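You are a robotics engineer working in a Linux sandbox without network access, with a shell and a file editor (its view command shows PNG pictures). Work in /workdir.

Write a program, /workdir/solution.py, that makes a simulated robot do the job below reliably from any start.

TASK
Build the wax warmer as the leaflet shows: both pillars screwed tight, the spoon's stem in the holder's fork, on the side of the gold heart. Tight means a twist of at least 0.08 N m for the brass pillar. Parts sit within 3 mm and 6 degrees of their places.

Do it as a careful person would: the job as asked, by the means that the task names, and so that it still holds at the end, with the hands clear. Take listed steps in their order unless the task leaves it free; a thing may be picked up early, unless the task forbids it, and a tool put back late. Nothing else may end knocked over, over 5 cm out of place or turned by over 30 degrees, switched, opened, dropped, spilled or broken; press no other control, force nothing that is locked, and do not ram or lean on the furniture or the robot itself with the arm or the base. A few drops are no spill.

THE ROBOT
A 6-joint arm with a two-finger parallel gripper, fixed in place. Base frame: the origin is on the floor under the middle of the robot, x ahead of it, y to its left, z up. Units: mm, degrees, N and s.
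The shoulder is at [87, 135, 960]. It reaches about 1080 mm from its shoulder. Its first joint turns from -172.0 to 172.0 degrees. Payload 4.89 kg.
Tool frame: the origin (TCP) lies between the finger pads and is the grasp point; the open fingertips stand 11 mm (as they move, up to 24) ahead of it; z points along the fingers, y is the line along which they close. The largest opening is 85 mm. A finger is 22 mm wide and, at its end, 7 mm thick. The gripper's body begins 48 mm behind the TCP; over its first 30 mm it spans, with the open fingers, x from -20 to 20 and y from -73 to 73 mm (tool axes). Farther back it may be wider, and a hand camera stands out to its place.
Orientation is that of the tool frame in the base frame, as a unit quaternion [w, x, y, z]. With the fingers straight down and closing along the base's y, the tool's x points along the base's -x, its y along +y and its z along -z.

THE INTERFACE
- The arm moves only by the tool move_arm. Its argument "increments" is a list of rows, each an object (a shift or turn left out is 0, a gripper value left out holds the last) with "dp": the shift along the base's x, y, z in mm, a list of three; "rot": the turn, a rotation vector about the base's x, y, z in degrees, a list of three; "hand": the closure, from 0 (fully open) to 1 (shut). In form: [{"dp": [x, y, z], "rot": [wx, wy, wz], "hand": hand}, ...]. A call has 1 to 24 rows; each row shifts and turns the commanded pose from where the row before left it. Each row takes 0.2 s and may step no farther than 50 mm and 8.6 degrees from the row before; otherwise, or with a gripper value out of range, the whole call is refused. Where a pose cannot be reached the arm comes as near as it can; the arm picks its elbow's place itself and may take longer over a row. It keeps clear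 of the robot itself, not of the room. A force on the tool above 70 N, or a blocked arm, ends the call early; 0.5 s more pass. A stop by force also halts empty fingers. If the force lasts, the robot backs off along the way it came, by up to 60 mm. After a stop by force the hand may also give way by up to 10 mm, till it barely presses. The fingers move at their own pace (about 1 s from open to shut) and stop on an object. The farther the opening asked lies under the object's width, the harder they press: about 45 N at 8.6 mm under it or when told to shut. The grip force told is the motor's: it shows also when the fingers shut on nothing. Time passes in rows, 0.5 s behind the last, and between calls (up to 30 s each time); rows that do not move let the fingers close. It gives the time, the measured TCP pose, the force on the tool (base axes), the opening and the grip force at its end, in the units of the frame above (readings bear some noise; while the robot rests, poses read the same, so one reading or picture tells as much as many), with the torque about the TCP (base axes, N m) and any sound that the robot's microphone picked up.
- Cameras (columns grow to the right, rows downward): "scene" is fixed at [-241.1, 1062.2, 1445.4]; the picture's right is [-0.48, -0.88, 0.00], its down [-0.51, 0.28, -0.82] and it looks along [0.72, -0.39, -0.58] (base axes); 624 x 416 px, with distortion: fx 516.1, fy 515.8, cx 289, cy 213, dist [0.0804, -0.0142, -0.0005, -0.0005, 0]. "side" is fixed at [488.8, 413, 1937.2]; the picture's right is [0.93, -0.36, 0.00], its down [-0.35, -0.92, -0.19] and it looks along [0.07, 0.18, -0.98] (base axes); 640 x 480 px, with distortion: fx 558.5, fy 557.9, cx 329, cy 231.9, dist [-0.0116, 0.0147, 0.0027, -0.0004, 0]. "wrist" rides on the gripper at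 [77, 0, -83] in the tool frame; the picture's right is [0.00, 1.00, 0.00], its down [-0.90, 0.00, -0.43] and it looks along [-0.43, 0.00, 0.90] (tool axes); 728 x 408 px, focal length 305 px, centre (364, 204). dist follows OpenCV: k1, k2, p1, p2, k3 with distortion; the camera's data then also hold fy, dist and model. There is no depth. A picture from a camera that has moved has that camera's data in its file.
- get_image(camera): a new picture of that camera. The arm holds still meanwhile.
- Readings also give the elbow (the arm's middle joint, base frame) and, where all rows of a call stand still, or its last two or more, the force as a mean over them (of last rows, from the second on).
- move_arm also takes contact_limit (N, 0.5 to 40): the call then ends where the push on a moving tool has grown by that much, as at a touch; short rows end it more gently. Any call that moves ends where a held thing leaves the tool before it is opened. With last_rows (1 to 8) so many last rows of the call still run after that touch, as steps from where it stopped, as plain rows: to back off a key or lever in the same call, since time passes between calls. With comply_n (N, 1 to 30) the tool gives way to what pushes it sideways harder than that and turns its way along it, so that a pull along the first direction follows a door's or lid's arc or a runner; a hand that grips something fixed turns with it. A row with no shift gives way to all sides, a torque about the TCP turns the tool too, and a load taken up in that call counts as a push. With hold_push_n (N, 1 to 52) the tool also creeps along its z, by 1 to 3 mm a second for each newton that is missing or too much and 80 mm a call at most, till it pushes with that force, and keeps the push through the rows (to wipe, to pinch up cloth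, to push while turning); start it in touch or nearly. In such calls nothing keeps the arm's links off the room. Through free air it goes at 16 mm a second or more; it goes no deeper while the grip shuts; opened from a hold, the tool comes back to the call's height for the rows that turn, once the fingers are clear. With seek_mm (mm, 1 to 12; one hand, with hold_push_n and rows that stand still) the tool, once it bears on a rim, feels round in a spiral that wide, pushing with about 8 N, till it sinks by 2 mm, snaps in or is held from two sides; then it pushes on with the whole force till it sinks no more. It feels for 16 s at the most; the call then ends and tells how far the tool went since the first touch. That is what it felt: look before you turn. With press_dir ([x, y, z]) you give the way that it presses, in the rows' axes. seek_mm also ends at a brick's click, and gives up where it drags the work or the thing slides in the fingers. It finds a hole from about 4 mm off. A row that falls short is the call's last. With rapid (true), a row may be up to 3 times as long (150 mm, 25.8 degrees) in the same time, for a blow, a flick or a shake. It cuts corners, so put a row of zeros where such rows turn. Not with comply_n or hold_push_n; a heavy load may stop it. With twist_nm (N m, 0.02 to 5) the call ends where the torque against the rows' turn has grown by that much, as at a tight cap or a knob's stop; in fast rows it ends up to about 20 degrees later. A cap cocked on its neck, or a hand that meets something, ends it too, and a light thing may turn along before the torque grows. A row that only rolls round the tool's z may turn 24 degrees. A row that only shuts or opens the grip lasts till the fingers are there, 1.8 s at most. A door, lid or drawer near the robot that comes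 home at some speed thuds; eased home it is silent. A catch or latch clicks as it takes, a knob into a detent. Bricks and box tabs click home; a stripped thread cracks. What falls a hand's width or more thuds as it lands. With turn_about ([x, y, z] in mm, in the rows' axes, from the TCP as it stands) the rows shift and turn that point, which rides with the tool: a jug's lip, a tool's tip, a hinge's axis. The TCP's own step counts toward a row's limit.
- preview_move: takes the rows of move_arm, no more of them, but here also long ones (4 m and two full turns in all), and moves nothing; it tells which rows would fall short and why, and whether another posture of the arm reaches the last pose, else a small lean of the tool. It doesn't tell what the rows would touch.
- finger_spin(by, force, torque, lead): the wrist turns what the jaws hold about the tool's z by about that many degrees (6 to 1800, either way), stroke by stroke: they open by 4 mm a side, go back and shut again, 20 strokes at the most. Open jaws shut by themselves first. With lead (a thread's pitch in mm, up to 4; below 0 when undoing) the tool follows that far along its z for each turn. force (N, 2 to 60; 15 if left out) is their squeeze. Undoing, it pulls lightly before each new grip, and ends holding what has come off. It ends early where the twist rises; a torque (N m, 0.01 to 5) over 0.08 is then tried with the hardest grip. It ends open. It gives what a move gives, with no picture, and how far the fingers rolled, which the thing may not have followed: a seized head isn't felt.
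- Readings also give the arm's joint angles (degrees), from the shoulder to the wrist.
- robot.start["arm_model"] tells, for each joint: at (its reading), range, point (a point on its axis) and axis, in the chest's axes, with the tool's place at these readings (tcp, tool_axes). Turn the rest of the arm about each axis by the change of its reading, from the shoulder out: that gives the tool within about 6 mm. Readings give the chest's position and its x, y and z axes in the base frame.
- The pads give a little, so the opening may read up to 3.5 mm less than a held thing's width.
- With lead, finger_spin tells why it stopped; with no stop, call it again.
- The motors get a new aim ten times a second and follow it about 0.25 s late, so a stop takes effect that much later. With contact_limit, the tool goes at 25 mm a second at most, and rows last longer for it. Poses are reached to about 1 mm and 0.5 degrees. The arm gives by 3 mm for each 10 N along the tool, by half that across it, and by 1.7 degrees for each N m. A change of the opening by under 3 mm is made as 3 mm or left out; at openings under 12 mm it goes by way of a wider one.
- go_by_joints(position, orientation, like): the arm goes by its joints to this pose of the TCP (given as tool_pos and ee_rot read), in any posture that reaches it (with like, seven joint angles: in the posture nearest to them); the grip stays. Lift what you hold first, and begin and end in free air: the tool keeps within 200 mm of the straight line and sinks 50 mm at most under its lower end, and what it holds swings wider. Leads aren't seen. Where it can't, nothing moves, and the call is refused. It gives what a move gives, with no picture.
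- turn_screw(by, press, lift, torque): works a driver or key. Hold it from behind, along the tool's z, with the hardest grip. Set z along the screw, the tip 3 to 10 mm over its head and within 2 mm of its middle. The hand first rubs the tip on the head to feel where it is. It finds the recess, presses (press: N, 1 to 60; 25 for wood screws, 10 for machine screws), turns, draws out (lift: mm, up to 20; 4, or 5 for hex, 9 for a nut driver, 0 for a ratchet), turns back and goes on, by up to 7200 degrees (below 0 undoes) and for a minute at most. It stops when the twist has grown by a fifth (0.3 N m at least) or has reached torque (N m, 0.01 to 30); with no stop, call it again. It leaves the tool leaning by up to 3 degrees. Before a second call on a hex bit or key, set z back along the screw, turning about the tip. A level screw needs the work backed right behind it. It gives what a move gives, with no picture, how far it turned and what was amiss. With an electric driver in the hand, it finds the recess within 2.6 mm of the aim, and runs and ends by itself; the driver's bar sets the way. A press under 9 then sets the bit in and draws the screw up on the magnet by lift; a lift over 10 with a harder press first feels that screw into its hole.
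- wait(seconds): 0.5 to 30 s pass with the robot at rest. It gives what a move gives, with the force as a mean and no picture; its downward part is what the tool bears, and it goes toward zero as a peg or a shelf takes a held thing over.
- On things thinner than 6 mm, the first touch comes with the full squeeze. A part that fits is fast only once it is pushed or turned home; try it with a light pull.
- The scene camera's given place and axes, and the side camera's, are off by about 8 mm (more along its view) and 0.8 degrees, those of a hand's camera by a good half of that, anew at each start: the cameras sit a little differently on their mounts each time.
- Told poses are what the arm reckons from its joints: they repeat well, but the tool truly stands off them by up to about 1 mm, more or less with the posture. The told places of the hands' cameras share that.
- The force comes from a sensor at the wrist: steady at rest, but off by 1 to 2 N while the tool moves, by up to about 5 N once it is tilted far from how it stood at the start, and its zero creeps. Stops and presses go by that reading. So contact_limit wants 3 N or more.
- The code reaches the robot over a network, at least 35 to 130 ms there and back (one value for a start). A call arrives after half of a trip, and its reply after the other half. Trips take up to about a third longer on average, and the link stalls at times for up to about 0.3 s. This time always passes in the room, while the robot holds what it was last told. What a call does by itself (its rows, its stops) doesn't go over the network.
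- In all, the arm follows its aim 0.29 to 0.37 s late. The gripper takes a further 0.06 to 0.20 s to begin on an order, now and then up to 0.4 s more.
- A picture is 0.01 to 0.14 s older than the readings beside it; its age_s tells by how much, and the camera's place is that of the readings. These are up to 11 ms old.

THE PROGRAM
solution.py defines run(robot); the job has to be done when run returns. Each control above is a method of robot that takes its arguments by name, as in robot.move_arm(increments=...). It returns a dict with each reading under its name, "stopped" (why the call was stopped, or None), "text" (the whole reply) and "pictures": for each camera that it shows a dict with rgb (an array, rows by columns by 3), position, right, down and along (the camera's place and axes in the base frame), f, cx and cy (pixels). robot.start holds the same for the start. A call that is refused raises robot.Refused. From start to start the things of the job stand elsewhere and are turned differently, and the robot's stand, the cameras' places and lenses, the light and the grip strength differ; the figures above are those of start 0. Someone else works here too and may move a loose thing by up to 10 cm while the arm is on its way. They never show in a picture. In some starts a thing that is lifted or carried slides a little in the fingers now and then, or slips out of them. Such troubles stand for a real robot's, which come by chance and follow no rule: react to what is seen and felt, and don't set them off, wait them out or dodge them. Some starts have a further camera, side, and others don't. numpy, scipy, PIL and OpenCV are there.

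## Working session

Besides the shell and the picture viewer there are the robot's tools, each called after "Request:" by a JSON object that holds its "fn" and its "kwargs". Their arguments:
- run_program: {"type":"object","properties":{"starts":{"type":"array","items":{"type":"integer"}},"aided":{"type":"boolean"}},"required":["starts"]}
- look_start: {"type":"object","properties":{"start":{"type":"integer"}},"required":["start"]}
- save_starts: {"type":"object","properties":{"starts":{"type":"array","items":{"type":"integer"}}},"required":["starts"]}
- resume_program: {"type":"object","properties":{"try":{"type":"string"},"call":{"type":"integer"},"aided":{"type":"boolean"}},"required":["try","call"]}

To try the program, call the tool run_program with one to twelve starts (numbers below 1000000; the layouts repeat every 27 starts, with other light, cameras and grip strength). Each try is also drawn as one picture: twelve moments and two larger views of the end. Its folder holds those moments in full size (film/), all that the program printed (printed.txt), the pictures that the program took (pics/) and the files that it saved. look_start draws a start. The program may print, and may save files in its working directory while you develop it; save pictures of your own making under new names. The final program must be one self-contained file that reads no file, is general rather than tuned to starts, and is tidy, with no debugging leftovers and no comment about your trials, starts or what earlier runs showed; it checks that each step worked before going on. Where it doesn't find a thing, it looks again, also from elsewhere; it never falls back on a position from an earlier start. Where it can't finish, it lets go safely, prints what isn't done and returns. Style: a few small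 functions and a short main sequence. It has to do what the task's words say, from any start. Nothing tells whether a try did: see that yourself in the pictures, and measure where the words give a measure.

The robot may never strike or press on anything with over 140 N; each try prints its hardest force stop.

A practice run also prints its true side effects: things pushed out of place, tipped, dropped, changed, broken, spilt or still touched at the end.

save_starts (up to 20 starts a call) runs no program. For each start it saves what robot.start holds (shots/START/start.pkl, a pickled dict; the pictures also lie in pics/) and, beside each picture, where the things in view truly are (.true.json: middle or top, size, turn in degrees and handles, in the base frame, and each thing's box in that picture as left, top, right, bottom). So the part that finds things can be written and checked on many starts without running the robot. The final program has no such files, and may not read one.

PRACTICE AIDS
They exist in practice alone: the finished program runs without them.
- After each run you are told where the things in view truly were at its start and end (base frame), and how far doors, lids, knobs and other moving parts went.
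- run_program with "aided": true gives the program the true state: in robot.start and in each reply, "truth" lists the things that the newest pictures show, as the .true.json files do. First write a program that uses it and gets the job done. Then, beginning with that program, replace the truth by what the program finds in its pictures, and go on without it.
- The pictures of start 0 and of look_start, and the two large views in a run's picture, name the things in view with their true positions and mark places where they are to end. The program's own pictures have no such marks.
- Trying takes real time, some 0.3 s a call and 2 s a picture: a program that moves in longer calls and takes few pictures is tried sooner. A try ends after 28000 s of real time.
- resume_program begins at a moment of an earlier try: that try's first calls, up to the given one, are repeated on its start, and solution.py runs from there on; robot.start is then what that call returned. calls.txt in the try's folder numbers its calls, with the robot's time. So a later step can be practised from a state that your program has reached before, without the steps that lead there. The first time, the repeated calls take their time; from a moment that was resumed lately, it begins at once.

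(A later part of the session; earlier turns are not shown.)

Request:
{"fn": "run_program", "kwargs": {"starts": [18,26,5,9], "aided": true}}

```text
start 18: the program ran to its end; ended at 1507 s after 1114 calls; force stops 0; side effects: none; picture: runs/022_start18/film.png
truly, at the start (base frame, mm): tea light middle [607.0, 518.0, 767.0], turned -110.0 degrees; brass spoon holder middle [721.0, 464.0, 771.0], turned 43.0 degrees; copper melting spoon middle [897.0, 439.0, 759.0], turned 124.0 degrees; brass pillar middle [492.0, 718.0, 769.0], turned 29.0 degrees; brass pillar middle [501.0, 659.0, 769.0], turned -50.0 degrees
truly, at the end (base frame, mm): tea light middle [633.0, 619.0, 778.0], turned -36.0 degrees; brass spoon holder middle [721.0, 464.0, 771.0], turned 43.0 degrees; copper melting spoon middle [897.0, 439.0, 759.0], turned 125.0 degrees; brass pillar middle [669.0, 584.0, 808.0], turned -143.0 degrees; brass pillar middle [781.0, 742.0, 760.0], turned -107.0 degrees; ink dauber middle [877.0, 709.0, 809.0], turned -45.0 degrees; glitter jar middle [899.0, 624.0, 806.0], turned -45.0 degrees; iron warmer base middle [633.0, 619.0, 772.0], turned -45.0 degrees; wax warmer board middle [633.0, 619.0, 762.0], turned -45.0 degrees; memo block middle [805.0, 835.0, 780.0], turned -45.0 degrees; paint bottle middle [939.0, 771.0, 828.0], turned -45.0 degrees; tool carousel turntable middle [962.0, 686.0, 800.0], turned to -0.0 degrees (shut 0.0, open 360.0); note tray middle [778.0, 863.0, 777.0], turned -45.0 degrees; memo block middle [751.0, 890.0, 785.0], turned -45.0 degrees; paint bottle middle [984.0, 601.0, 828.0], turned -45.0 degrees; tool carousel middle [962.0, 686.0, 757.0], turned -45.0 degrees
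truly, parts that move: desk middle drawer slides from 0 (shut) to 330 (open) mm: 0 at the start, 0 to 0 on the way, 0 at the end; tool carousel turntable turns from 0 (shut) to 360 (open) degrees: -0 at the start, -0 to -0 on the way, -0 at the end; desk top left drawer slides from 0 (shut) to 330 (open) mm: 0 at the start, 0 to 0 on the way, 0 at the end
The pillar: there is no room for the hand.
The pillar: there is no room for the hand.
The pillar: it is nowhere to be seen.
The pillar: there is no room for the hand.
The pillar: there is no room for the hand.
The pillar: it is nowhere to be seen.
The pillar: there is no room for the hand.
The pillar: there is no room for the hand.
The pillar: there is no room for the hand.
The pillar: it is nowhere to be seen.
The pillar: it is nowhere to be seen.
The pillar: there is no room for the hand.
The pillar: there is no room for the hand.
The pillar: there is no room for the hand.
The pillar: it is nowhere to be seen.
The pillar: there is no room for the hand.
Not done: pillar, holder, spoon (the pillar will not go into its place).
calls 1114 pics 234

start 26: the program ran to its end; ended at 1123 s after 817 calls; force stops 0; side effects: none; picture: runs/022_start26/film.png
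truly, at the start (base frame, mm): tea light middle [305.0, 747.0, 767.0], turned 80.0 degrees; brass spoon holder middle [668.0, 455.0, 773.0], turned -72.0 degrees; copper melting spoon middle [809.0, 375.0, 757.0], turned 112.0 degrees; brass pillar middle [538.0, 717.0, 766.0], turned 43.0 degrees; brass pillar middle [372.0, 807.0, 769.0], turned -106.0 degrees
truly, at the end (base frame, mm): tea light middle [527.0, 584.0, 778.0], turned 36.0 degrees; brass spoon holder middle [668.0, 455.0, 773.0], turned -72.0 degrees; copper melting spoon middle [809.0, 375.0, 757.0], turned 112.0 degrees; brass pillar middle [692.0, 687.0, 760.0], turned 44.0 degrees; brass pillar middle [562.0, 548.0, 808.0], turned -24.0 degrees; ink dauber middle [771.0, 673.0, 809.0], turned -45.0 degrees; glitter jar middle [793.0, 588.0, 806.0], turned -45.0 degrees; paint bottle middle [833.0, 736.0, 828.0], turned -45.0 degrees; memo block middle [699.0, 800.0, 780.0], turned -45.0 degrees; tool carousel turntable middle [856.0, 651.0, 800.0], turned to -0.0 degrees (shut 0.0, open 360.0); note tray middle [672.0, 827.0, 777.0], turned -45.0 degrees; memo block middle [645.0, 854.0, 785.0], turned -45.0 degrees; paint bottle middle [878.0, 566.0, 828.0], turned -45.0 degrees; iron warmer base middle [527.0, 583.0, 772.0], turned -45.0 degrees; tool carousel middle [856.0, 651.0, 757.0], turned -45.0 degrees; wax warmer board middle [527.0, 583.0, 762.0], turned -45.0 degrees
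truly, parts that move: tool carousel turntable turns from 0 (shut) to 360 (open) degrees: -0 at the start, -0 to -0 on the way, -0 at the end; desk bottom left drawer slides from 0 (shut) to 330 (open) mm: 0 at the start, 0 to 0 on the way, 0 at the end
The pillar: there is no room for the hand.
The pillar: there is no room for the hand.
The pillar: there is no room for the hand.
The pillar: there is no room for the hand.
The pillar: would fall short: row 1 (row 1: joint 3 at its end (1 is at the shou
Not done: pillar, holder, spoon (would fall short: row 2 (row 2: joint 3 at its 
calls 817 pics 159

start 5: the program ran to its end; ended at 2288 s after 1679 calls; force stops 0; side effects: none; picture: runs/022_start5/film.png
truly, at the start (base frame, mm): tea light middle [604.0, 652.0, 764.0], turned 16.0 degrees; brass spoon holder middle [742.0, 429.0, 773.0], turned 74.0 degrees; copper melting spoon middle [801.0, 278.0, 762.0], turned 107.0 degrees; brass pillar middle [563.0, 352.0, 760.0], turned 61.0 degrees; brass pillar middle [485.0, 593.0, 769.0], turned 179.0 degrees; iron warmer base middle [598.0, 513.0, 772.0], turned -45.0 degrees; wax warmer board middle [598.0, 513.0, 762.0], turned -45.0 degrees; desk middle drawer middle [546.0, 458.0, 641.0], slid to 0.0 (shut 0.0, open 330.0)
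truly, at the end (base frame, mm): tea light middle [597.0, 512.0, 778.0], turned -149.0 degrees; brass spoon holder middle [596.0, 510.0, 836.0], turned -45.0 degrees; copper melting spoon middle [567.0, 481.0, 841.0], turned 135.0 degrees; brass pillar middle [562.0, 547.0, 808.0], turned -127.0 degrees; brass pillar middle [633.0, 477.0, 808.0], turned -49.0 degrees; iron warmer base middle [598.0, 512.0, 772.0], turned -45.0 degrees; wax warmer board middle [598.0, 513.0, 762.0], turned -45.0 degrees; glitter jar middle [852.0, 517.0, 806.0], turned -47.0 degrees; ink dauber middle [848.0, 608.0, 809.0], turned -48.0 degrees; desk middle drawer middle [546.0, 458.0, 641.0], slid to 0.0 (shut 0.0, open 330.0); memo block middle [770.0, 729.0, 780.0], turned -45.0 degrees; memo block middle [716.0, 783.0, 785.0], turned -45.0 degrees; note tray middle [742.0, 757.0, 777.0], turned -45.0 degrees; tool carousel turntable middle [928.0, 580.0, 800.0], turned to -0.9 degrees (shut 0.0, open 360.0); paint bottle middle [914.0, 668.0, 828.0], turned -45.0 degrees; paint bottle middle [961.0, 499.0, 828.0], turned -47.0 degrees
truly, parts that move: desk middle drawer slides from 0 (shut) to 330 (open) mm: 0 at the start, 0 to 0 on the way, 0 at the end; tool carousel turntable turns from 0 (shut) to 360 (open) degrees: -0 at the start, -0.9 to -0 on the way, -0.9 at the end; task lamp head turns from 0 (shut) to 100 (open) degrees: 33 at the start, 33 to 33 on the way, 33 at the end; desk top right drawer slides from 0 (shut) to 330 (open) mm: 0 at the start, 0 to 0 on the way, 0 at the end
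The holder: it is nowhere to be seen.
The holder: it has slid too far in the fingers.
The holder: the fingers did not close on it as they should.
The spoon: it has slid too far in the fingers.
The wax warmer is built.
calls 1679 pics 324

start 9: the program ran to its end; ended at 1906 s after 1258 calls; force stops 0; side effects: none; picture: runs/022_start9/film.png
truly, at the start (base frame, mm): tea light middle [355.0, 773.0, 765.0], turned 92.0 degrees; brass spoon holder middle [632.0, 384.0, 768.0], turned 24.0 degrees; copper melting spoon middle [801.0, 338.0, 757.0], turned 133.0 degrees; brass pillar middle [477.0, 511.0, 768.0], turned -151.0 degrees; brass pillar middle [419.0, 585.0, 769.0], turned -14.0 degrees
truly, at the end (base frame, mm): tea light middle [563.0, 548.0, 778.0], turned -151.0 degrees; brass spoon holder middle [561.0, 546.0, 836.0], turned -45.0 degrees; copper melting spoon middle [531.0, 517.0, 833.0], turned -47.0 degrees; brass pillar middle [527.0, 583.0, 808.0], turned -18.0 degrees; brass pillar middle [597.0, 512.0, 808.0], turned -59.0 degrees; iron warmer base middle [562.0, 548.0, 772.0], turned -45.0 degrees; wax warmer board middle [562.0, 548.0, 762.0], turned -45.0 degrees; glitter jar middle [829.0, 553.0, 806.0], turned -45.0 degrees; ink dauber middle [806.0, 638.0, 809.0], turned -45.0 degrees; desk middle drawer middle [510.0, 493.0, 641.0], slid to 0.0 (shut 0.0, open 330.0); memo block middle [734.0, 765.0, 780.0], turned -45.0 degrees; memo block middle [680.0, 819.0, 785.0], turned -45.0 degrees; note tray middle [707.0, 792.0, 777.0], turned -45.0 degrees; paint bottle middle [868.0, 701.0, 828.0], turned -45.0 degrees; paint bottle middle [914.0, 531.0, 828.0], turned -45.0 degrees; tool carousel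 turntable middle [891.0, 616.0, 800.0], turned to -0.0 degrees (shut 0.0, open 360.0)
truly, parts that move: desk middle drawer slides from 0 (shut) to 330 (open) mm: 0 at the start, 0 to 0 on the way, 0 at the end; tool carousel turntable turns from 0 (shut) to 360 (open) degrees: -0 at the start, -0 to -0 on the way, -0 at the end; desk top left drawer slides from 0 (shut) to 330 (open) mm: 0 at the start, 0 to 0 on the way, 0 at the end; desk bottom left drawer slides from 0 (shut) to 330 (open) mm: 0 at the start, 0 to 0 on the way, 0 at the end
The pillar: stopped in row 4: the held thing left the tool; the commanded pose i
The pillar: stopped in row 4: the held thing left the tool; the commanded pose i
The pillar: it is nowhere to be seen.
The holder: stopped in row 5: the held thing left the tool; the commanded pose i
The holder: stopped in row 4: the held thing left the tool; the commanded pose i
The wax warmer is built.
calls 1258 pics 243
```

```bash
cd /workdir; ls; cat build.sh; wc -l src/*
```

```text
build.sh
cal.pkl
coarse.pkl
crop.py
cs.py
ed.py
fine.pkl
ft.py
g1.py
g2.py
g3.py
g4.py
geo.py
gt.pkl
lib_explore.py
mont.py
off.py
pics
runs
shots
sm.py
solution.py
src
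src_019
start0
t1.py
t10.py
t11.py
t12.py
t13.py
t14.py
t15.py
t16.py
t17.py
t18.py
t19.py
t2.py
t20.py
t21.py
t3.py
t4.py
t5.out
t5.py
t6.py
t7.py
t8.py
t9.py
v
#!/bin/bash
# ./build.sh [final]
cd /workdir
if [ "$1" = final ]; then cat src/[a-e]*.py | grep -v '#dev$' > solution.py; else cat src/[a-e]*.py > solution.py; echo >> solution.py; cat src/x_dev.py >> solution.py; fi
python3 -c "exec(open('solution.py').read())" && wc -l solution.py
   61 src/a_head.py
   47 src/b1_shapes.py
   95 src/b2_parts.py
  178 src/b3_sight.py
  108 src/c_arm.py
   87 src/d_room.py
  328 src/e_job.py
   55 src/x_dev.py
  959 total
```

```bash
cd /workdir; cat src/a_head.py src/b1_shapes.py src/b2_parts.py
```

```text
from collections import namedtuple
from contextlib import suppress
from dataclasses import dataclass, field
from itertools import chain, islice, product

import cv2
import numpy as np
from scipy.ndimage import gaussian_filter1d, map_coordinates, maximum_filter1d
from scipy.spatial import ConvexHull
from scipy.spatial.transform import Rotation

X, Y, Z = np.eye(3)


class Trouble(Exception):
    """A step did not go as it should have."""


# ---------------------------------------------------------------- poses (4 x 4, mm and degrees)

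def pose(at=(0, 0, 0), turn=(0, 0, 0)):
    """The pose with this origin and rotation vector; both may be stacks."""
    turn = np.asarray(turn, float)
    T = np.tile(np.eye(4), turn.shape[:-1] + (1, 1))
    T[..., :3, :3] = Rotation.from_rotvec(turn, degrees=True).as_matrix()
    T[..., :3, 3] = at
    return T


def turn(axis, angle):
    return pose(turn=np.multiply.outer(angle, axis))


def turn_of(T):
    return Rotation.from_matrix(T[..., :3, :3]).as_rotvec(degrees=True)


def frame(at, z, x):
    """The pose whose z axis is z and whose x axis is nearest to x."""
    return pose(at, Rotation.align_vectors([z, x], [Z, X], [np.inf, 1])[0].as_rotvec(degrees=True))


def apply(T, points):
    return np.asarray(points, float) @ np.swapaxes(T[..., :3, :3], -1, -2) + T[..., None, :3, 3]


def spot(T, point=(0, 0, 0)):
    return T[..., :3, :3] @ np.asarray(point, float) + T[..., :3, 3]


def raised(T, height):
    return pose(height * Z) @ T


def angle(a, b):
    return np.degrees(np.arccos(np.clip(np.sum(a * b, -1), -1, 1)))


inv, norm = np.linalg.inv, np.linalg.norm


# ---------------------------------------------------------------- shapes, as lists of convex pieces

def circle(radius, z=0, x=0, y=0, count=24):
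    a = np.linspace(0, 2 * np.pi, count, endpoint=False)
    return np.c_[x + radius * np.cos(a), y + radius * np.sin(a), np.full(count, z)]


def lathe(profile, x=0, y=0):
    """A turned shape, from the (radius, z) points of its profile."""
    return [np.r_[circle(*low, x, y), circle(*high, x, y)] for low, high in zip(profile, profile[1:])]


def prism(corners, *heights):
    return [np.array([(c[0], c[1], z) for c in corners for z in heights], float)]


def box(xs, ys, zs):
    return prism([(x, y) for x in xs for y in ys], *zs)


def tube(inner, outer, heights, x=0, count=24):
    edge = np.stack([circle(radius, 0, x, 0, count) for radius in (inner, outer)], 1)
    return [prism([*edge[i - 1], *edge[i]], *heights)[0] for i in range(count)]


def moved(T, pieces):
    return [apply(T, piece) for piece in pieces]


def paired(pieces):
    """The pieces, and the same turned half round z."""
    return pieces + moved(turn(Z, 180), pieces)


def fingertip(opening):
    """How far the fingertips stand ahead of the TCP."""
    return np.sqrt(57.15 ** 2 - (opening / 2 - 5.5) ** 2) - 32.9


def fingers(opening):
    """Pads, their backs and the linkage, in the tool frame."""
    y, z = opening / 2, fingertip(opening)
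    knuckles = [(x, *yz) for x in (-19, 19) for yz in ((y + 3, z - 42), (y + 22, z - 40), (73, -62), (10, -70))]
    return paired(box((-11, 11), (y, y + 7), (z - 38, z)) + box((-11, 11), (y, y + 13.5), (z - 42, z - 7))
                  + [np.array(knuckles)])


# ---------------------------------------------------------------- the parts and the workplace

Grip = namedtuple("Grip", "tools worth width shut")


def grip(width, holds, pitches, depths, shut=0, worth=0):
    """Ways to hold a part where it is this wide, as tool poses in its frame, and what each is worth.

    A hold is a frame midway between the pads, with z along the fingers and y across them; the first lies best.
    The fingers lean about y by a pitch, their tips reach past the hold by a depth, and they close to shut.
    """
    hold, pitch, depth = map(np.array, zip(*product(holds, pitches, depths)))
    tools = hold @ turn(Y, pitch) @ pose(np.outer(depth - fingertip(width), Z), np.zeros((len(depth), 3)))
    return Grip(tools, worth + 3.5 * np.sqrt(depth) - 0.15 * abs(norm(spot(hold), axis=1) - norm(spot(holds[0]))), width, shut)


@dataclass(eq=False)
class Part:
    name: str
    looks: list  # (colour, pieces): outlines that show against their surroundings
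    hidden: list = field(default_factory=list)  # pieces that take room but show no sure outline
    rests: tuple = (pose(),)  # how it may lie on a flat top, the usual way first
    enough: float = 0.42  # the share of its outline that shows at the least where it is there
    round: bool = False  # alike all round its z axis
    entry: float = 0  # how far above its place it may first touch
    grips: list = ()

    def __post_init__(self):
        self.pieces = [piece for _, pieces in self.looks for piece in pieces] + self.hidden
        self.corners = np.concatenate(self.pieces)
        self.middle = (self.corners.min(0) + self.corners.max(0)) / 2
        self.size = np.ptp(self.corners, axis=0).max()
        self.grips = [self.sifted(grip) for grip in self.grips]

    def sifted(self, grip):
        """The grip without those tool poses at which the pads would come near a wider place."""
        x, y, z = apply(inv(grip.tools), self.corners).T
        keep = ~np.any((abs(x) < 13) & (abs(y) > grip.width / 2 + 0.5) & (z < fingertip(grip.width) + 2), 0)
        return grip._replace(tools=grip.tools[keep], worth=grip.worth[keep])


BASE = Part("base", [
    ("dark", prism(np.concatenate([circle(12, 0, x, y) for x in (-58, 58) for y in (-30.5, 30.5)]), -16, 0)),
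    ("bright", paired(lathe([(4, 0), (4, 8), (2.9, 10)], 50))
     + [np.r_[circle(4.6, 0.3, x, -29.7), [(0, -41, 0.3)]] for x in (-4.4, 4.4)])])

LIGHT = Part(
    "tea light", [("pale", [circle(19, 16, count=36)])], lathe([(19, 0), (19, 16)]), enough=0.6, round=True, entry=5,
    grips=[grip(38, [turn(Z, spin) @ frame([0, 0, 11.5], -Z, X) for spin in range(0, 360, 15)],
                range(-45, 46, 15), (4.5, 2.5), shut=34.5)])

PITCH, THREAD = 1.25, 5.5  # of the studs, and how far above the base a pillar stands before it is turned
PILLAR = Part(
    "pillar", [("brass", lathe([(9.3, 0), (9.3, 2.2), (7.5, 5.5), (7.5, 49), (11.4, 52.5), (11.4, 55)])
                + lathe([(3.75, 55), (3.75, 63.3), (2.6, 65)]))], 
    rests=(pose([-32, 0, 9.3], 87.7 * Y), pose()), round=True, entry=5,
    grips=[grip(width, [turn(Z, roll) @ frame([0, 0, z], X, side) for z in heights
                                 for roll in range(-42, 43, 7) for side in (Z, -Z)],
                         range(-40, 41, 10), (7.5, 6, 4.5, 3), worth=worth)
                    for width, heights, worth in ((15, (27, 21, 34, 15, 40), 0), (22.8, (53,), -7))])

PLATE = (tube(17.7, 24, [0]) + paired(tube(4.5, 11.5, [0], 50, 12) + box((22, 42), (-7, 7), [0]))
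         + box((-6.3, 6.3), (-46.5, -22), [0])
         + prism([(-5, 22), (5, 22), (-8.8, 32), (8.8, 32), (-5.6, 40.7), (5.6, 40.7), (0, 46.4)], 0))
HOLDER = Part(
    "holder", [("brass", moved(pose(5 * Z), PLATE))],
    PLATE + moved(pose([0, -43.7, 0]), paired(box((3, 6.3), (-2.8, 2.8), (0, 12)))),
    entry=10, grips=[grip(48, [turn(Z, spin) @ frame([0, 0, 2.5], -Z, X) for spin in range(45, 360, 90)],
                          range(-24, 25, 8), (6, 4, 2, 1)),
                     grip(23, [turn(Z, half) @ pose(50 * X, spin * Z) @ frame([0, 0, 2.5], -Z, side) for half in (0, 180)
                               for spin in (0, -20, 20) for side in (X, -X)], range(-32, 33, 8), (6, 4, 2), worth=-6)])

SPOON = Part(
    "spoon", [("red", moved(turn(X, 90), lathe([(1.8, 20), (1.8, 55)])
                            + lathe([(3.7, 55), (6, 58), (6, 103), (4.3, 110)]))), ("wine", [circle(15.6)])],
    lathe([(8, -14), (17, -1.7)]) + lathe([(21, -1.7), (21, 0)]), rests=(pose([0, 0, 14], 4 * X),), entry=13,
    grips=[grip(12, [turn(Y, roll) @ frame([0, y, 0], -Z, side) for y in (-68, -80, -92)
                     for roll in range(-48, 49, 12) for side in (Y, -Y)], range(-30, 31, 10), (7, 5, 3.5, 2.3)),
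           grip(42, [turn(Z, spin) @ frame([0, 0, -0.8], -Z, side) for spin in range(-45, 46, 15) for side in (Y, -Y)],
                range(-40, 41, 10), (6, 4, 2.5), worth=-5)])

# The workplace, from the middle of the base's top: x along the studs, y away from the robot.
DESK, BOARD = -25, -16
BASE_HEIGHT = 775  # roughly, above the floor
STANDS = (box((-300, 300), (-95, 95), (DESK, BOARD))
          + paired(box((52, 79), (22, 51), (BOARD, -6)) + box((52, 79), (-51, -22), (BOARD, -6)))
          + moved(pose([165, 19, 0]), paired(box((35, 65), (-15, 16), (BOARD, -8))
                                             + box((-10, 10), (33, 44), (BOARD, -8))))
          + lathe([(24, BOARD), (24, 2)], 266, 55) + box((250, 282), (9, 18), (BOARD, 2))
          + lathe([(3, BOARD), (3, -8)], -220, 8) + lathe([(3, BOARD), (3, -8)], -151, 42))
BACKDROP = ([box((-610, -178), (y, 500), (DESK, 1.45 * (y - 103) + DESK + 10))[0] for y in range(105, 290, 7)]
            + box((-180, 700), (195, 500), (DESK, 45)) + lathe([(127, DESK), (127, 105)], 185, 280)
            + lathe([(55, DESK), (55, 135)], 385, 276))
```

```bash
cd /workdir; cat src/b3_sight.py
```

```text
# ---------------------------------------------------------------- sight

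# Weights on the logarithms of red, green and blue: steps in these sums are free of exposure and colour cast.
COLOURS = {"dark": (0, -0.3, 0), "bright": (0, 0.3, 0), "pale": (-0.75, 0, 1),
           "brass": (-0.5, 1.1, -0.6), "red": (1, -1.6, 0.6), "wine": (0.45, -0.9, 0.27)}

SURE, LIKELY, FAINT, NOTHING = 0.66, 0.45, 0.35, 0.2  # shares of an outline that the pictures bear out


class View:
    """A picture, with its camera's pose and what is in the way: the fingers (with a margin in mm), and patches."""

    def __init__(self, picture, mount=pose(), fingers=(), margin=1):
        self.fingers = [ConvexHull(piece).equations - [0, 0, 0, margin] for piece in fingers]
        self.camera = frame(picture["position"], picture["along"], picture["right"]) @ mount
        self.focal, self.centre = picture["f"], np.array([picture["cx"], picture["cy"]])
        self.bulge = picture.get("dist", [0])[0]
        logs = cv2.GaussianBlur(np.log(np.float32(picture["rgb"]) + 12), (0, 0), 0.6)
        self.shades = {colour: logs @ np.float32(weights) for colour, weights in COLOURS.items()}
        glint = np.clip((cv2.blur(picture["rgb"][..., 1], (3, 3)) - 170.0) / 40, 0, 1)
        closed = cv2.morphologyEx(self.shades["brass"], cv2.MORPH_CLOSE, disc(6))
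        self.shades["brass"] += glint * (closed - self.shades["brass"])
        self.clear = np.pad(np.ones(np.subtract(logs.shape[:2], 8), np.float32), 4)

    def project(self, points):
        local = apply(inv(self.camera), points)
        flat = local[..., :2] / np.maximum(local[..., 2:], 5)
        return flat * (1 + self.bulge * np.sum(flat ** 2, -1, keepdims=True)) * self.focal + self.centre

    def shows(self, points):
        shown = sample(self.clear, self.project(points)) > 0.5
        for faces in self.fingers:
            near, far = (at @ faces[:, :3].T + faces[:, 3] for at in (spot(self.camera), points))
            crossing = near / (near - far)
            shown &= np.where(far < near, crossing, 0).max(-1) > np.where(far < near, 1, crossing).min(-1)
        return shown

    def cover(self, pieces, margin=4):
        for piece in pieces:
            hull = cv2.convexHull(np.int32(self.project(piece)))
            cv2.fillConvexPoly(self.clear, hull, 0)
            cv2.polylines(self.clear, [hull], True, 0, 2 * margin)
        return self

    def outline(self, pieces):
        """Points on the pieces' joint silhouette, their pixels, and the outward normals there."""
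        points = np.concatenate(pieces)
        pixels = self.project(points)
        corner, size = pixels.min(0) - 4, np.ptp(pixels, axis=0) + 8
        zoom = min(3, 1200 / size.max())
        inside = np.zeros(np.int32(size[::-1] * zoom) + 1, np.uint8)
        drawn, ends, done = np.float32((pixels - corner) * zoom), [], 0
        for piece in pieces:
            hull = done + cv2.convexHull(drawn[done:done + len(piece)], returnPoints=False)[:, 0]
            cv2.fillConvexPoly(inside, np.int32(drawn[hull] * 16), 1, shift=4)
            ends += zip(hull, [*hull[1:], hull[0]])
            done += len(piece)
        first, last = np.transpose(ends)
        run = np.r_[0, np.cumsum(norm(pixels[last] - pixels[first], axis=1))]
        edge, part = np.divmod(np.interp(np.arange(0.1, run[-1], 2), run, np.arange(len(run))), 1)
        first, last = first[np.int32(edge)], last[np.int32(edge)]
        normals = (pixels[last] - pixels[first]) @ [[0, -1], [1, 0]]
        normals /= norm(normals, axis=1, keepdims=True) + 1e-9
        points = points[first] + part[:, None] * (points[last] - points[first])
        pixels = self.project(points)
        keep = ~sample(inside, (pixels + np.multiply.outer([0.8, 2], normals) - corner) * zoom).any(0)
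        return points[keep], pixels[keep], normals[keep]

    def edges(self, colour, pixels, normals, reach):
        """How far along each normal the colour ends, and how plain that edge is (0 to 1)."""
        offsets = np.arange(-reach - 1, reach + 1.1, 0.25)
        profiles = sample(self.shades[colour], pixels[:, None] + offsets[:, None] * normals[:, None])
        slopes = -4 * gaussian_filter1d(profiles, 2.5, axis=1, order=1, mode="nearest")
        best = np.argmax(slopes * np.exp(-0.4 * (offsets / reach) ** 2), axis=1)
        return offsets[best], np.clip(slopes[np.arange(len(best)), best] / 0.04 - 0.3, 0, 1)


def disc(radius):
    return cv2.getStructuringElement(cv2.MORPH_ELLIPSE, (2 * radius + 1,) * 2)


def sample(image, pixels):
    return map_coordinates(image, [pixels[..., 1], pixels[..., 0]], order=1)


def fit(views, part, guess, slack=(30, 30), reaches=(8, 6, 4, 3, 2, 2), calibrate=False):
    """Moves the part from the guess (slack: mm, degrees) till its outlines lie on the pictures' edges.

    Returns its pose and the share of its outline that is borne out. With calibrate, the views' cameras
    move as well, all alike on their mounts. The unknowns are the part's shift and turn, the camera's,
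    and for each outline how much blur swells it.
    """
    T, swells = guess, np.eye(len(part.looks))
    stiffness = 1 / np.r_[np.repeat([*slack, *((10, 2) if calibrate else (1e-4, 1e-4))], 3), [0.4] * len(swells)]
    for reach in reaches:
        middle, rows = spot(T, part.middle), []
        for view in views:
            for swell, (colour, pieces) in zip(swells, part.looks):
                points, pixels, normals = view.outline(moved(T, pieces))
                local = apply(inv(view.camera), points)
                pull = np.c_[view.focal * normals, np.sum(normals * (view.centre - pixels), 1)] / local[:, 2:]
                push = pull @ view.camera[:3, :3].T
                rows.append(np.c_[push, np.radians(np.cross(points - middle, push)),
                                  -pull, -np.radians(np.cross(local, pull)), np.tile(swell, (len(points), 1)),
                                  np.transpose(view.edges(colour, pixels, normals, reach)), view.shows(points)])
        rows = np.concatenate(rows)
        J, (offsets, plain, clear) = rows[:, :-3], rows[:, -3:].T
        strayed, step = np.zeros((2, len(stiffness)))
        strayed[:6] = np.r_[middle - spot(guess, part.middle), turn_of(T @ inv(guess))]
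        for scale in reach * np.array([1, 0.5, 0.3, 0.3]):
            weights = clear * plain / (1 + ((offsets - J @ step) / scale) ** 2) ** 2 / reach
            step = np.linalg.solve(J.T * weights @ J + np.diag(stiffness ** 2),
                                   J.T * weights @ offsets - stiffness ** 2 * strayed)
        T = pose(middle + step[:3], step[3:6]) @ pose(-middle) @ T
        for view in views if calibrate else []:
            view.camera = view.camera @ pose(step[6:9], step[9:12])
    return T, np.sum(clear * plain * (np.abs(offsets - J @ step) < 1)) / np.sum(np.maximum(clear, 0.1))


def sightings(views, part, rest, floor, places):
    """Yields poses at which the part, at this rest on the floor, looks like the pictures: the best first.

    The places are a grid of points on the floor, in its frame and 2 mm apart.
    """
    height = np.concatenate(moved(rest, part.looks[0][1]))[:, 2].mean()
    points = apply(floor, places + height * Z)
    pixels = [view.project(points) for view in views]
    weights = [view.shows(points) / norm(points - spot(view.camera), axis=-1) ** 12 for view in views]
    total = np.sum(weights, 0)
    yaws = np.arange(0, 360, 360 if part.round and rest[2, 2] > 0.9 else 10)
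    scores = np.zeros((len(yaws), *total.shape), np.float32)
    for colour, pieces in part.looks:
        plan = sum(sample(view.shades[colour], at) * weight for view, at, weight in zip(views, pixels, weights))
        plan = plan / np.maximum(total, 1e-60)
        plan = np.float32(np.where(total > 0, plan, np.median(plan[total > 0])))
        for score, yaw in zip(scores, yaws):
            inside = np.zeros((131, 131), np.float32)
            for piece in moved(turn(Z, yaw) @ rest, pieces):
                cv2.fillConvexPoly(inside, cv2.convexHull(np.int32(piece[:, :2] * 8 + 65 * 16)), 1, shift=4)
            inside, around = (mask / mask.sum() for mask in (inside, cv2.dilate(inside, disc(4)) - inside))
            mean, square = (cv2.filter2D(plan ** power, -1, (inside + around) / 2) for power in (1, 2))
            score += cv2.filter2D(plan, -1, inside - around) / np.sqrt(square - mean ** 2 + 0.05 ** 2)
    best = scores.max(0) * (total > 0)
    while best.max() > 0:
        cell = np.unravel_index(np.argmax(best), best.shape)
        yield floor @ pose(places[cell], yaws[np.argmax(scores[:, *cell])] * Z) @ rest
        best[norm(places - places[cell], axis=-1) < 10 + part.size / 5] = 0


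def grid(xs, ys):
    return np.stack(np.meshgrid(np.arange(*xs, 2.0), np.arange(*ys, 2.0), [0]), -1)[:, :, 0]


def best_fit(views, part, guess, tries=14):
    """Like fit, but also from poses round the best one so far, some of them turned end for end."""
    random = np.random.default_rng(0)
    best, best_support = guess, 0
    for k in range(tries):
        middle = spot(best, part.middle)
        shake = random.normal(0, [4, 4, 4, 14, 14, 4]) * (k > 1)
        start = pose(middle + shake[:3], shake[3:]) @ turn(Z, 180 * (k % 4 == 1)) @ pose(-middle) @ best
        T, support = fit(views, part, start, reaches=(10, 8, 6, 4, 3, 3, 2, 2)[3 * (k % 3 == 0):])
        if support > best_support and abs(T[2, 2] - guess[2, 2]) < 0.7 and abs(T[2, 3] - guess[2, 3]) < 30:
            best, best_support = T, support
    return best, best_support


def search(views, part, *floors):
    """The part's likeliest pose on these floors (a frame and its places), and the share of its outline borne out."""
    best = None, 0
    for guess in chain(*[islice(sightings(views, part, rest, *floor), 3) for floor in floors for rest in part.rests]):
        showing = [view for view in views if view.shows(apply(guess, [part.middle]))[0]] or views
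        best = max(best, best_fit(showing, part, guess), key=lambda found: found[1])
        if best[1] > SURE:
            break
    return best
```

```bash
cd /workdir; cat src/c_arm.py src/d_room.py
```

```text
# ---------------------------------------------------------------- the arm

class Kinematics:
    """The arm's joints, from the model that the robot gives of itself."""

    def __init__(self, start):
        model = start["arm_model"]
        self.live = [i for i, axis in enumerate(model["axis"]) if np.any(axis)]
        self.rest, self.range, self.axes, points = (
            np.array(model[key])[self.live] for key in ("at", "range", "axis", "point"))
        self.points = points + start["chest position"]
        self.tool = frame(np.add(model["tcp"], start["chest position"]),
                          model["tool_axes"][2], model["tool_axes"][0])

    def forward(self, joints):
        """Tool poses, and each joint's point and axis, for a stack of joint angles."""
        T, points, axes = np.eye(4), [], []
        for point, axis, change in zip(self.points, self.axes, (joints - self.rest).T):
            T = T @ pose(point) @ turn(axis, change) @ pose(-point)
            points.append(spot(T, point))
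            axes.append(T[:, :3, :3] @ axis)
        return T @ self.tool, np.stack(points, 1), np.stack(axes, 1)

    def inverse(self, goals):
        """Joint angles for a stack of tool poses, and which of them lie well within reach."""
        goals = np.asarray(goals)
        bearing = lambda T: np.degrees(np.arctan2(T[..., 1, 3], T[..., 0, 3]))
        joints = np.tile([0.0, 45, 70, 110, 90, 0], (len(goals), 1))
        joints[:, 0] = bearing(goals) - 7
        for step in range(25):
            T, points, axes = self.forward(joints)
            if step == 0:
                side = np.swapaxes(T[:, :3, :3], 1, 2) @ goals[:, :3, :3]
                joints[:, 5] = np.degrees(np.arctan2(side[:, 1, 0] - side[:, 0, 1], side[:, 0, 0] + side[:, 1, 1]))
                continue
            error = np.c_[spot(goals) - spot(T), 200 * np.radians(turn_of(goals @ inv(T)))]
            J = np.concatenate([np.cross(axes, spot(T)[:, None] - points), 200 * axes], 2)
            change = np.linalg.solve(J @ np.swapaxes(J, 1, 2) + 25 * np.eye(6), J @ error[..., None])
            joints += np.clip(np.degrees(change[..., 0]), -20, 20)
            joints[:, 2] = np.maximum(joints[:, 2], 8)
        joints[:, 5] = (joints[:, 5] + 180) % 360 - 180
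        low, high = self.range[:, 0] + [5, 5, 14, 5, 0, 5], self.range[:, 1] - 5
        low[4], high[4] = 28, 140  # beyond these the wrist lines up, or the hand meets the forearm
        return joints, (norm(error, axis=1) < 0.5) & np.all((low < joints) & (joints < high), 1)


class Arm:
    """Moves the tool, and keeps its commanded pose (aim) and the last readings."""

    def __init__(self, robot):
        self.robot, self.kin = robot, Kinematics(robot.start)
        self.note(robot.start)

    def note(self, reply):
        w, x, y, z = reply["ee_rot"]
        self.aim = self.tool = pose(reply["tool_pos"], Rotation.from_quat([x, y, z, w]).as_rotvec(degrees=True))
        self.reply, self.opening = reply, reply["opening"]

    def move(self, *goals, step=45, opening=None, **options):
        """Goes through these poses along straight lines; False if the arm stopped or fell short."""
        rows, last = [], self.aim
        for goal in goals:
            shift, swing = spot(goal) - spot(last), turn_of(goal @ inv(last))
            count = int(np.ceil(max(norm(shift) / step, norm(swing) / 8.3, 1)))
            rows += [{"dp": (shift / count).tolist(), "rot": (swing / count).tolist()}] * count
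            last = goal
        if opening is not None:
            rows[0] = {**rows[0], "hand": float(np.clip(1 - opening / 85, 0, 1))}
        for first in range(0, len(rows), 24):
            batch = rows[first:first + 24]
            if any(goal is not self.aim for goal in goals):
                if "would fall short" in (preview := self.robot.preview_move(increments=batch)):
                    raise Trouble(preview["text"])
            self.note(self.robot.move_arm(increments=batch, **options))
            if self.reply["stopped"] or any(key.startswith("out of reach") for key in self.reply):
                'contact_limit' in options or 'seek_mm' in options or say('   halt', brief(self.reply))  #dev
                return False
        self.aim = last
        return True

    def go(self, *goals, **options):
        if not self.move(*goals, **options):
            raise Trouble(self.reply["stopped"] or "it is out of reach")

    def route(self, goal):
        """Poses from the aim to the goal with the joints turning evenly, never below the straight line."""
        (first, last), _ = self.kin.inverse([self.aim, goal])
        for count in range(2, 200):
            path = self.kin.forward(np.linspace(first, last, count))[0]
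            path[:, 2, 3] = np.maximum(path[:, 2, 3], np.linspace(self.aim[2, 3], goal[2, 3], count))
            path[0], path[-1] = self.aim, goal
            if (norm(np.diff(spot(path), axis=0), axis=1).max() < 38
                    and norm(turn_of(path[1:] @ inv(path[:-1])), axis=1).max() < 8.2):
                return path
        raise Trouble("there is no way to that pose")

    def grip(self, opening):
        self.move(self.aim, opening=opening)
        return self.opening

    def press(self, **help):
        """Pushes down lightly with what the hand holds."""
        self.note(self.robot.move_arm(increments=[{"dp": [0, 0, 0]}] * 8, hold_push_n=7, press_dir=[0, 0, -1], **help))

    def settle(self, seconds=0.5):
        self.note(self.robot.wait(seconds=seconds))


# ---------------------------------------------------------------- room for the hand

CAMERA = frame([77, 0, -84], [-0.431, 0, 0.902], Y)
BODY = (box((-22, 22), (-45, 45), (-100, -45)) + box((63, 100), (-25, 25), (-117, -80))
        + box((-56, 66), (-19, 19), (-121, -82)) + prism(circle(43, count=8), -90, -190))
WRIST = np.concatenate([circle(72 * np.cos(dip), -72 * np.sin(dip), count=10) for dip in (0, 0.6, 1.2)])
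GAPS = {11: 0, 5: -5}  # how much wider than a part the fingers open to take it, and what that is worth
RELEASE = 22  # and to let it go
OPEN = 85
MARGINS = {1: 0, 2: 4, 4: 8, 7: 10, 12: 11}  # room round the hand in mm, and what it is worth
Plan = namedtuple("Plan", "worth grasp goal grip opening", defaults=[-np.inf] + [None] * 4)


def hand(*openings):
    """Points all over the gripper, in the tool frame."""
    pieces = BODY + [piece for opening in openings for piece in fingers(opening)]
    lines = [np.linspace(piece[:, None], piece[None], 6).reshape(-1, 3) for piece in pieces]
    return np.unique(np.concatenate(lines).round(1), axis=0)


def backed(tool, distance=40):
    """The tool drawn back from what it holds: half upwards, half along its fingers."""
    way = Z - tool[..., :3, 2]
    tool = tool.copy()
    tool[..., :3, 3] += distance * way / norm(way, axis=-1, keepdims=True)
    return tool


def lean(tools):
    """What it costs to have the fingers lean from the vertical."""
    tilt = angle(tools[..., :3, 2], -Z)
    return np.where(tilt < 75, (tilt / 25) ** 2, np.inf)


class Room:
    """How high things stand round the site, on a millimetre grid, once for each of the margins."""

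    def __init__(self, kin, site, pieces):
        self.kin, self.to_grid = kin, pose([750, 600, 0]) @ inv(site)
        heights = np.full((1100, 1500), DESK, np.float32)
        for piece in sorted(moved(self.to_grid, pieces), key=lambda piece: piece[:, 2].max()):
            cv2.fillConvexPoly(heights, cv2.convexHull(np.int32(piece[:, :2].round())), float(piece[:, 2].max()))
        self.heights = {margin: cv2.dilate(heights, disc(margin)) for margin in MARGINS}

    def sunk(self, points, margin):
        """For each of a stack of point sets, how deep it lies under the heights."""
        x, y, z = apply(self.to_grid, points).T
        return np.max(self.heights[margin][np.int32(y + 0.5).clip(0, 1099), np.int32(x + 0.5).clip(0, 1499)] - z, 0)

    def body(self, tools, points):
        """The points (tool frame) and the wrist at each tool pose, and whether the arm gets there."""
        joints, reached = self.kin.inverse(tools)
        wrist = (self.kin.forward(joints)[1][:, 3:5, None] + WRIST).reshape(len(tools), -1, 3)
        return np.concatenate([apply(tools, points), wrist], 1), reached

    def ease(self, tools, points):
        """How well each tool pose would do: roomy and upright is good, and -inf stands for not at all."""
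        ease = np.full(len(tools), -np.inf)
        free = np.flatnonzero((lean(tools) < np.inf) & (self.sunk(apply(tools, points[points[:, 2] > 5]), 1) < 0))
        for batch in np.array_split(free, len(free) // 200 + 1) if len(free) else []:
            (low, reached), (high, left) = (self.body(T, points) for T in (tools[batch], backed(tools[batch])))
            swept = np.concatenate([low, 0.7 * low + 0.3 * high], 1)
            for margin, worth in MARGINS.items():
                ease[batch[reached & left & (self.sunk(swept, margin) < 0)]] = worth
        return ease - lean(tools)

    def plan(self, part, lies, goal, tried):
        """The best way to take the part, as it lies, to the goal. Grasps like those tried before count for less."""
        goals = goal @ turn(Z, np.arange(0, 360, 15 if part.round else 360))
        best, roomy = Plan(), max(MARGINS.values())
        for grip, gap in product(part.grips, GAPS):
            takes, worth = lies @ grip.tools, grip.worth + GAPS[gap]
            for change in (inv(grasp) @ grip.tools for grasp in tried):
                worth -= 2.5 * (norm(spot(change), axis=1) + norm(turn_of(change), axis=1) / 2 < 8)
            to_come = roomy - np.min([lean(goal @ grip.tools) for goal in goals], 0)
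            hopeful = worth + roomy - lean(takes) + to_come > best.worth
            worth[~hopeful] = -np.inf
            worth[hopeful] += self.ease(takes[hopeful], hand(grip.width, grip.width + gap))
            points = hand(grip.width, grip.width + RELEASE)
            for k in np.argsort(-worth - to_come)[:30]:
                if worth[k] + to_come[k] > best.worth:
                    total = worth[k] + self.ease(goals @ grip.tools[k], points)
                    if total.max() > best.worth:
                        best = Plan(total.max(), grip.tools[k], goals[np.argmax(total)], grip, grip.width + gap)
        return best
```

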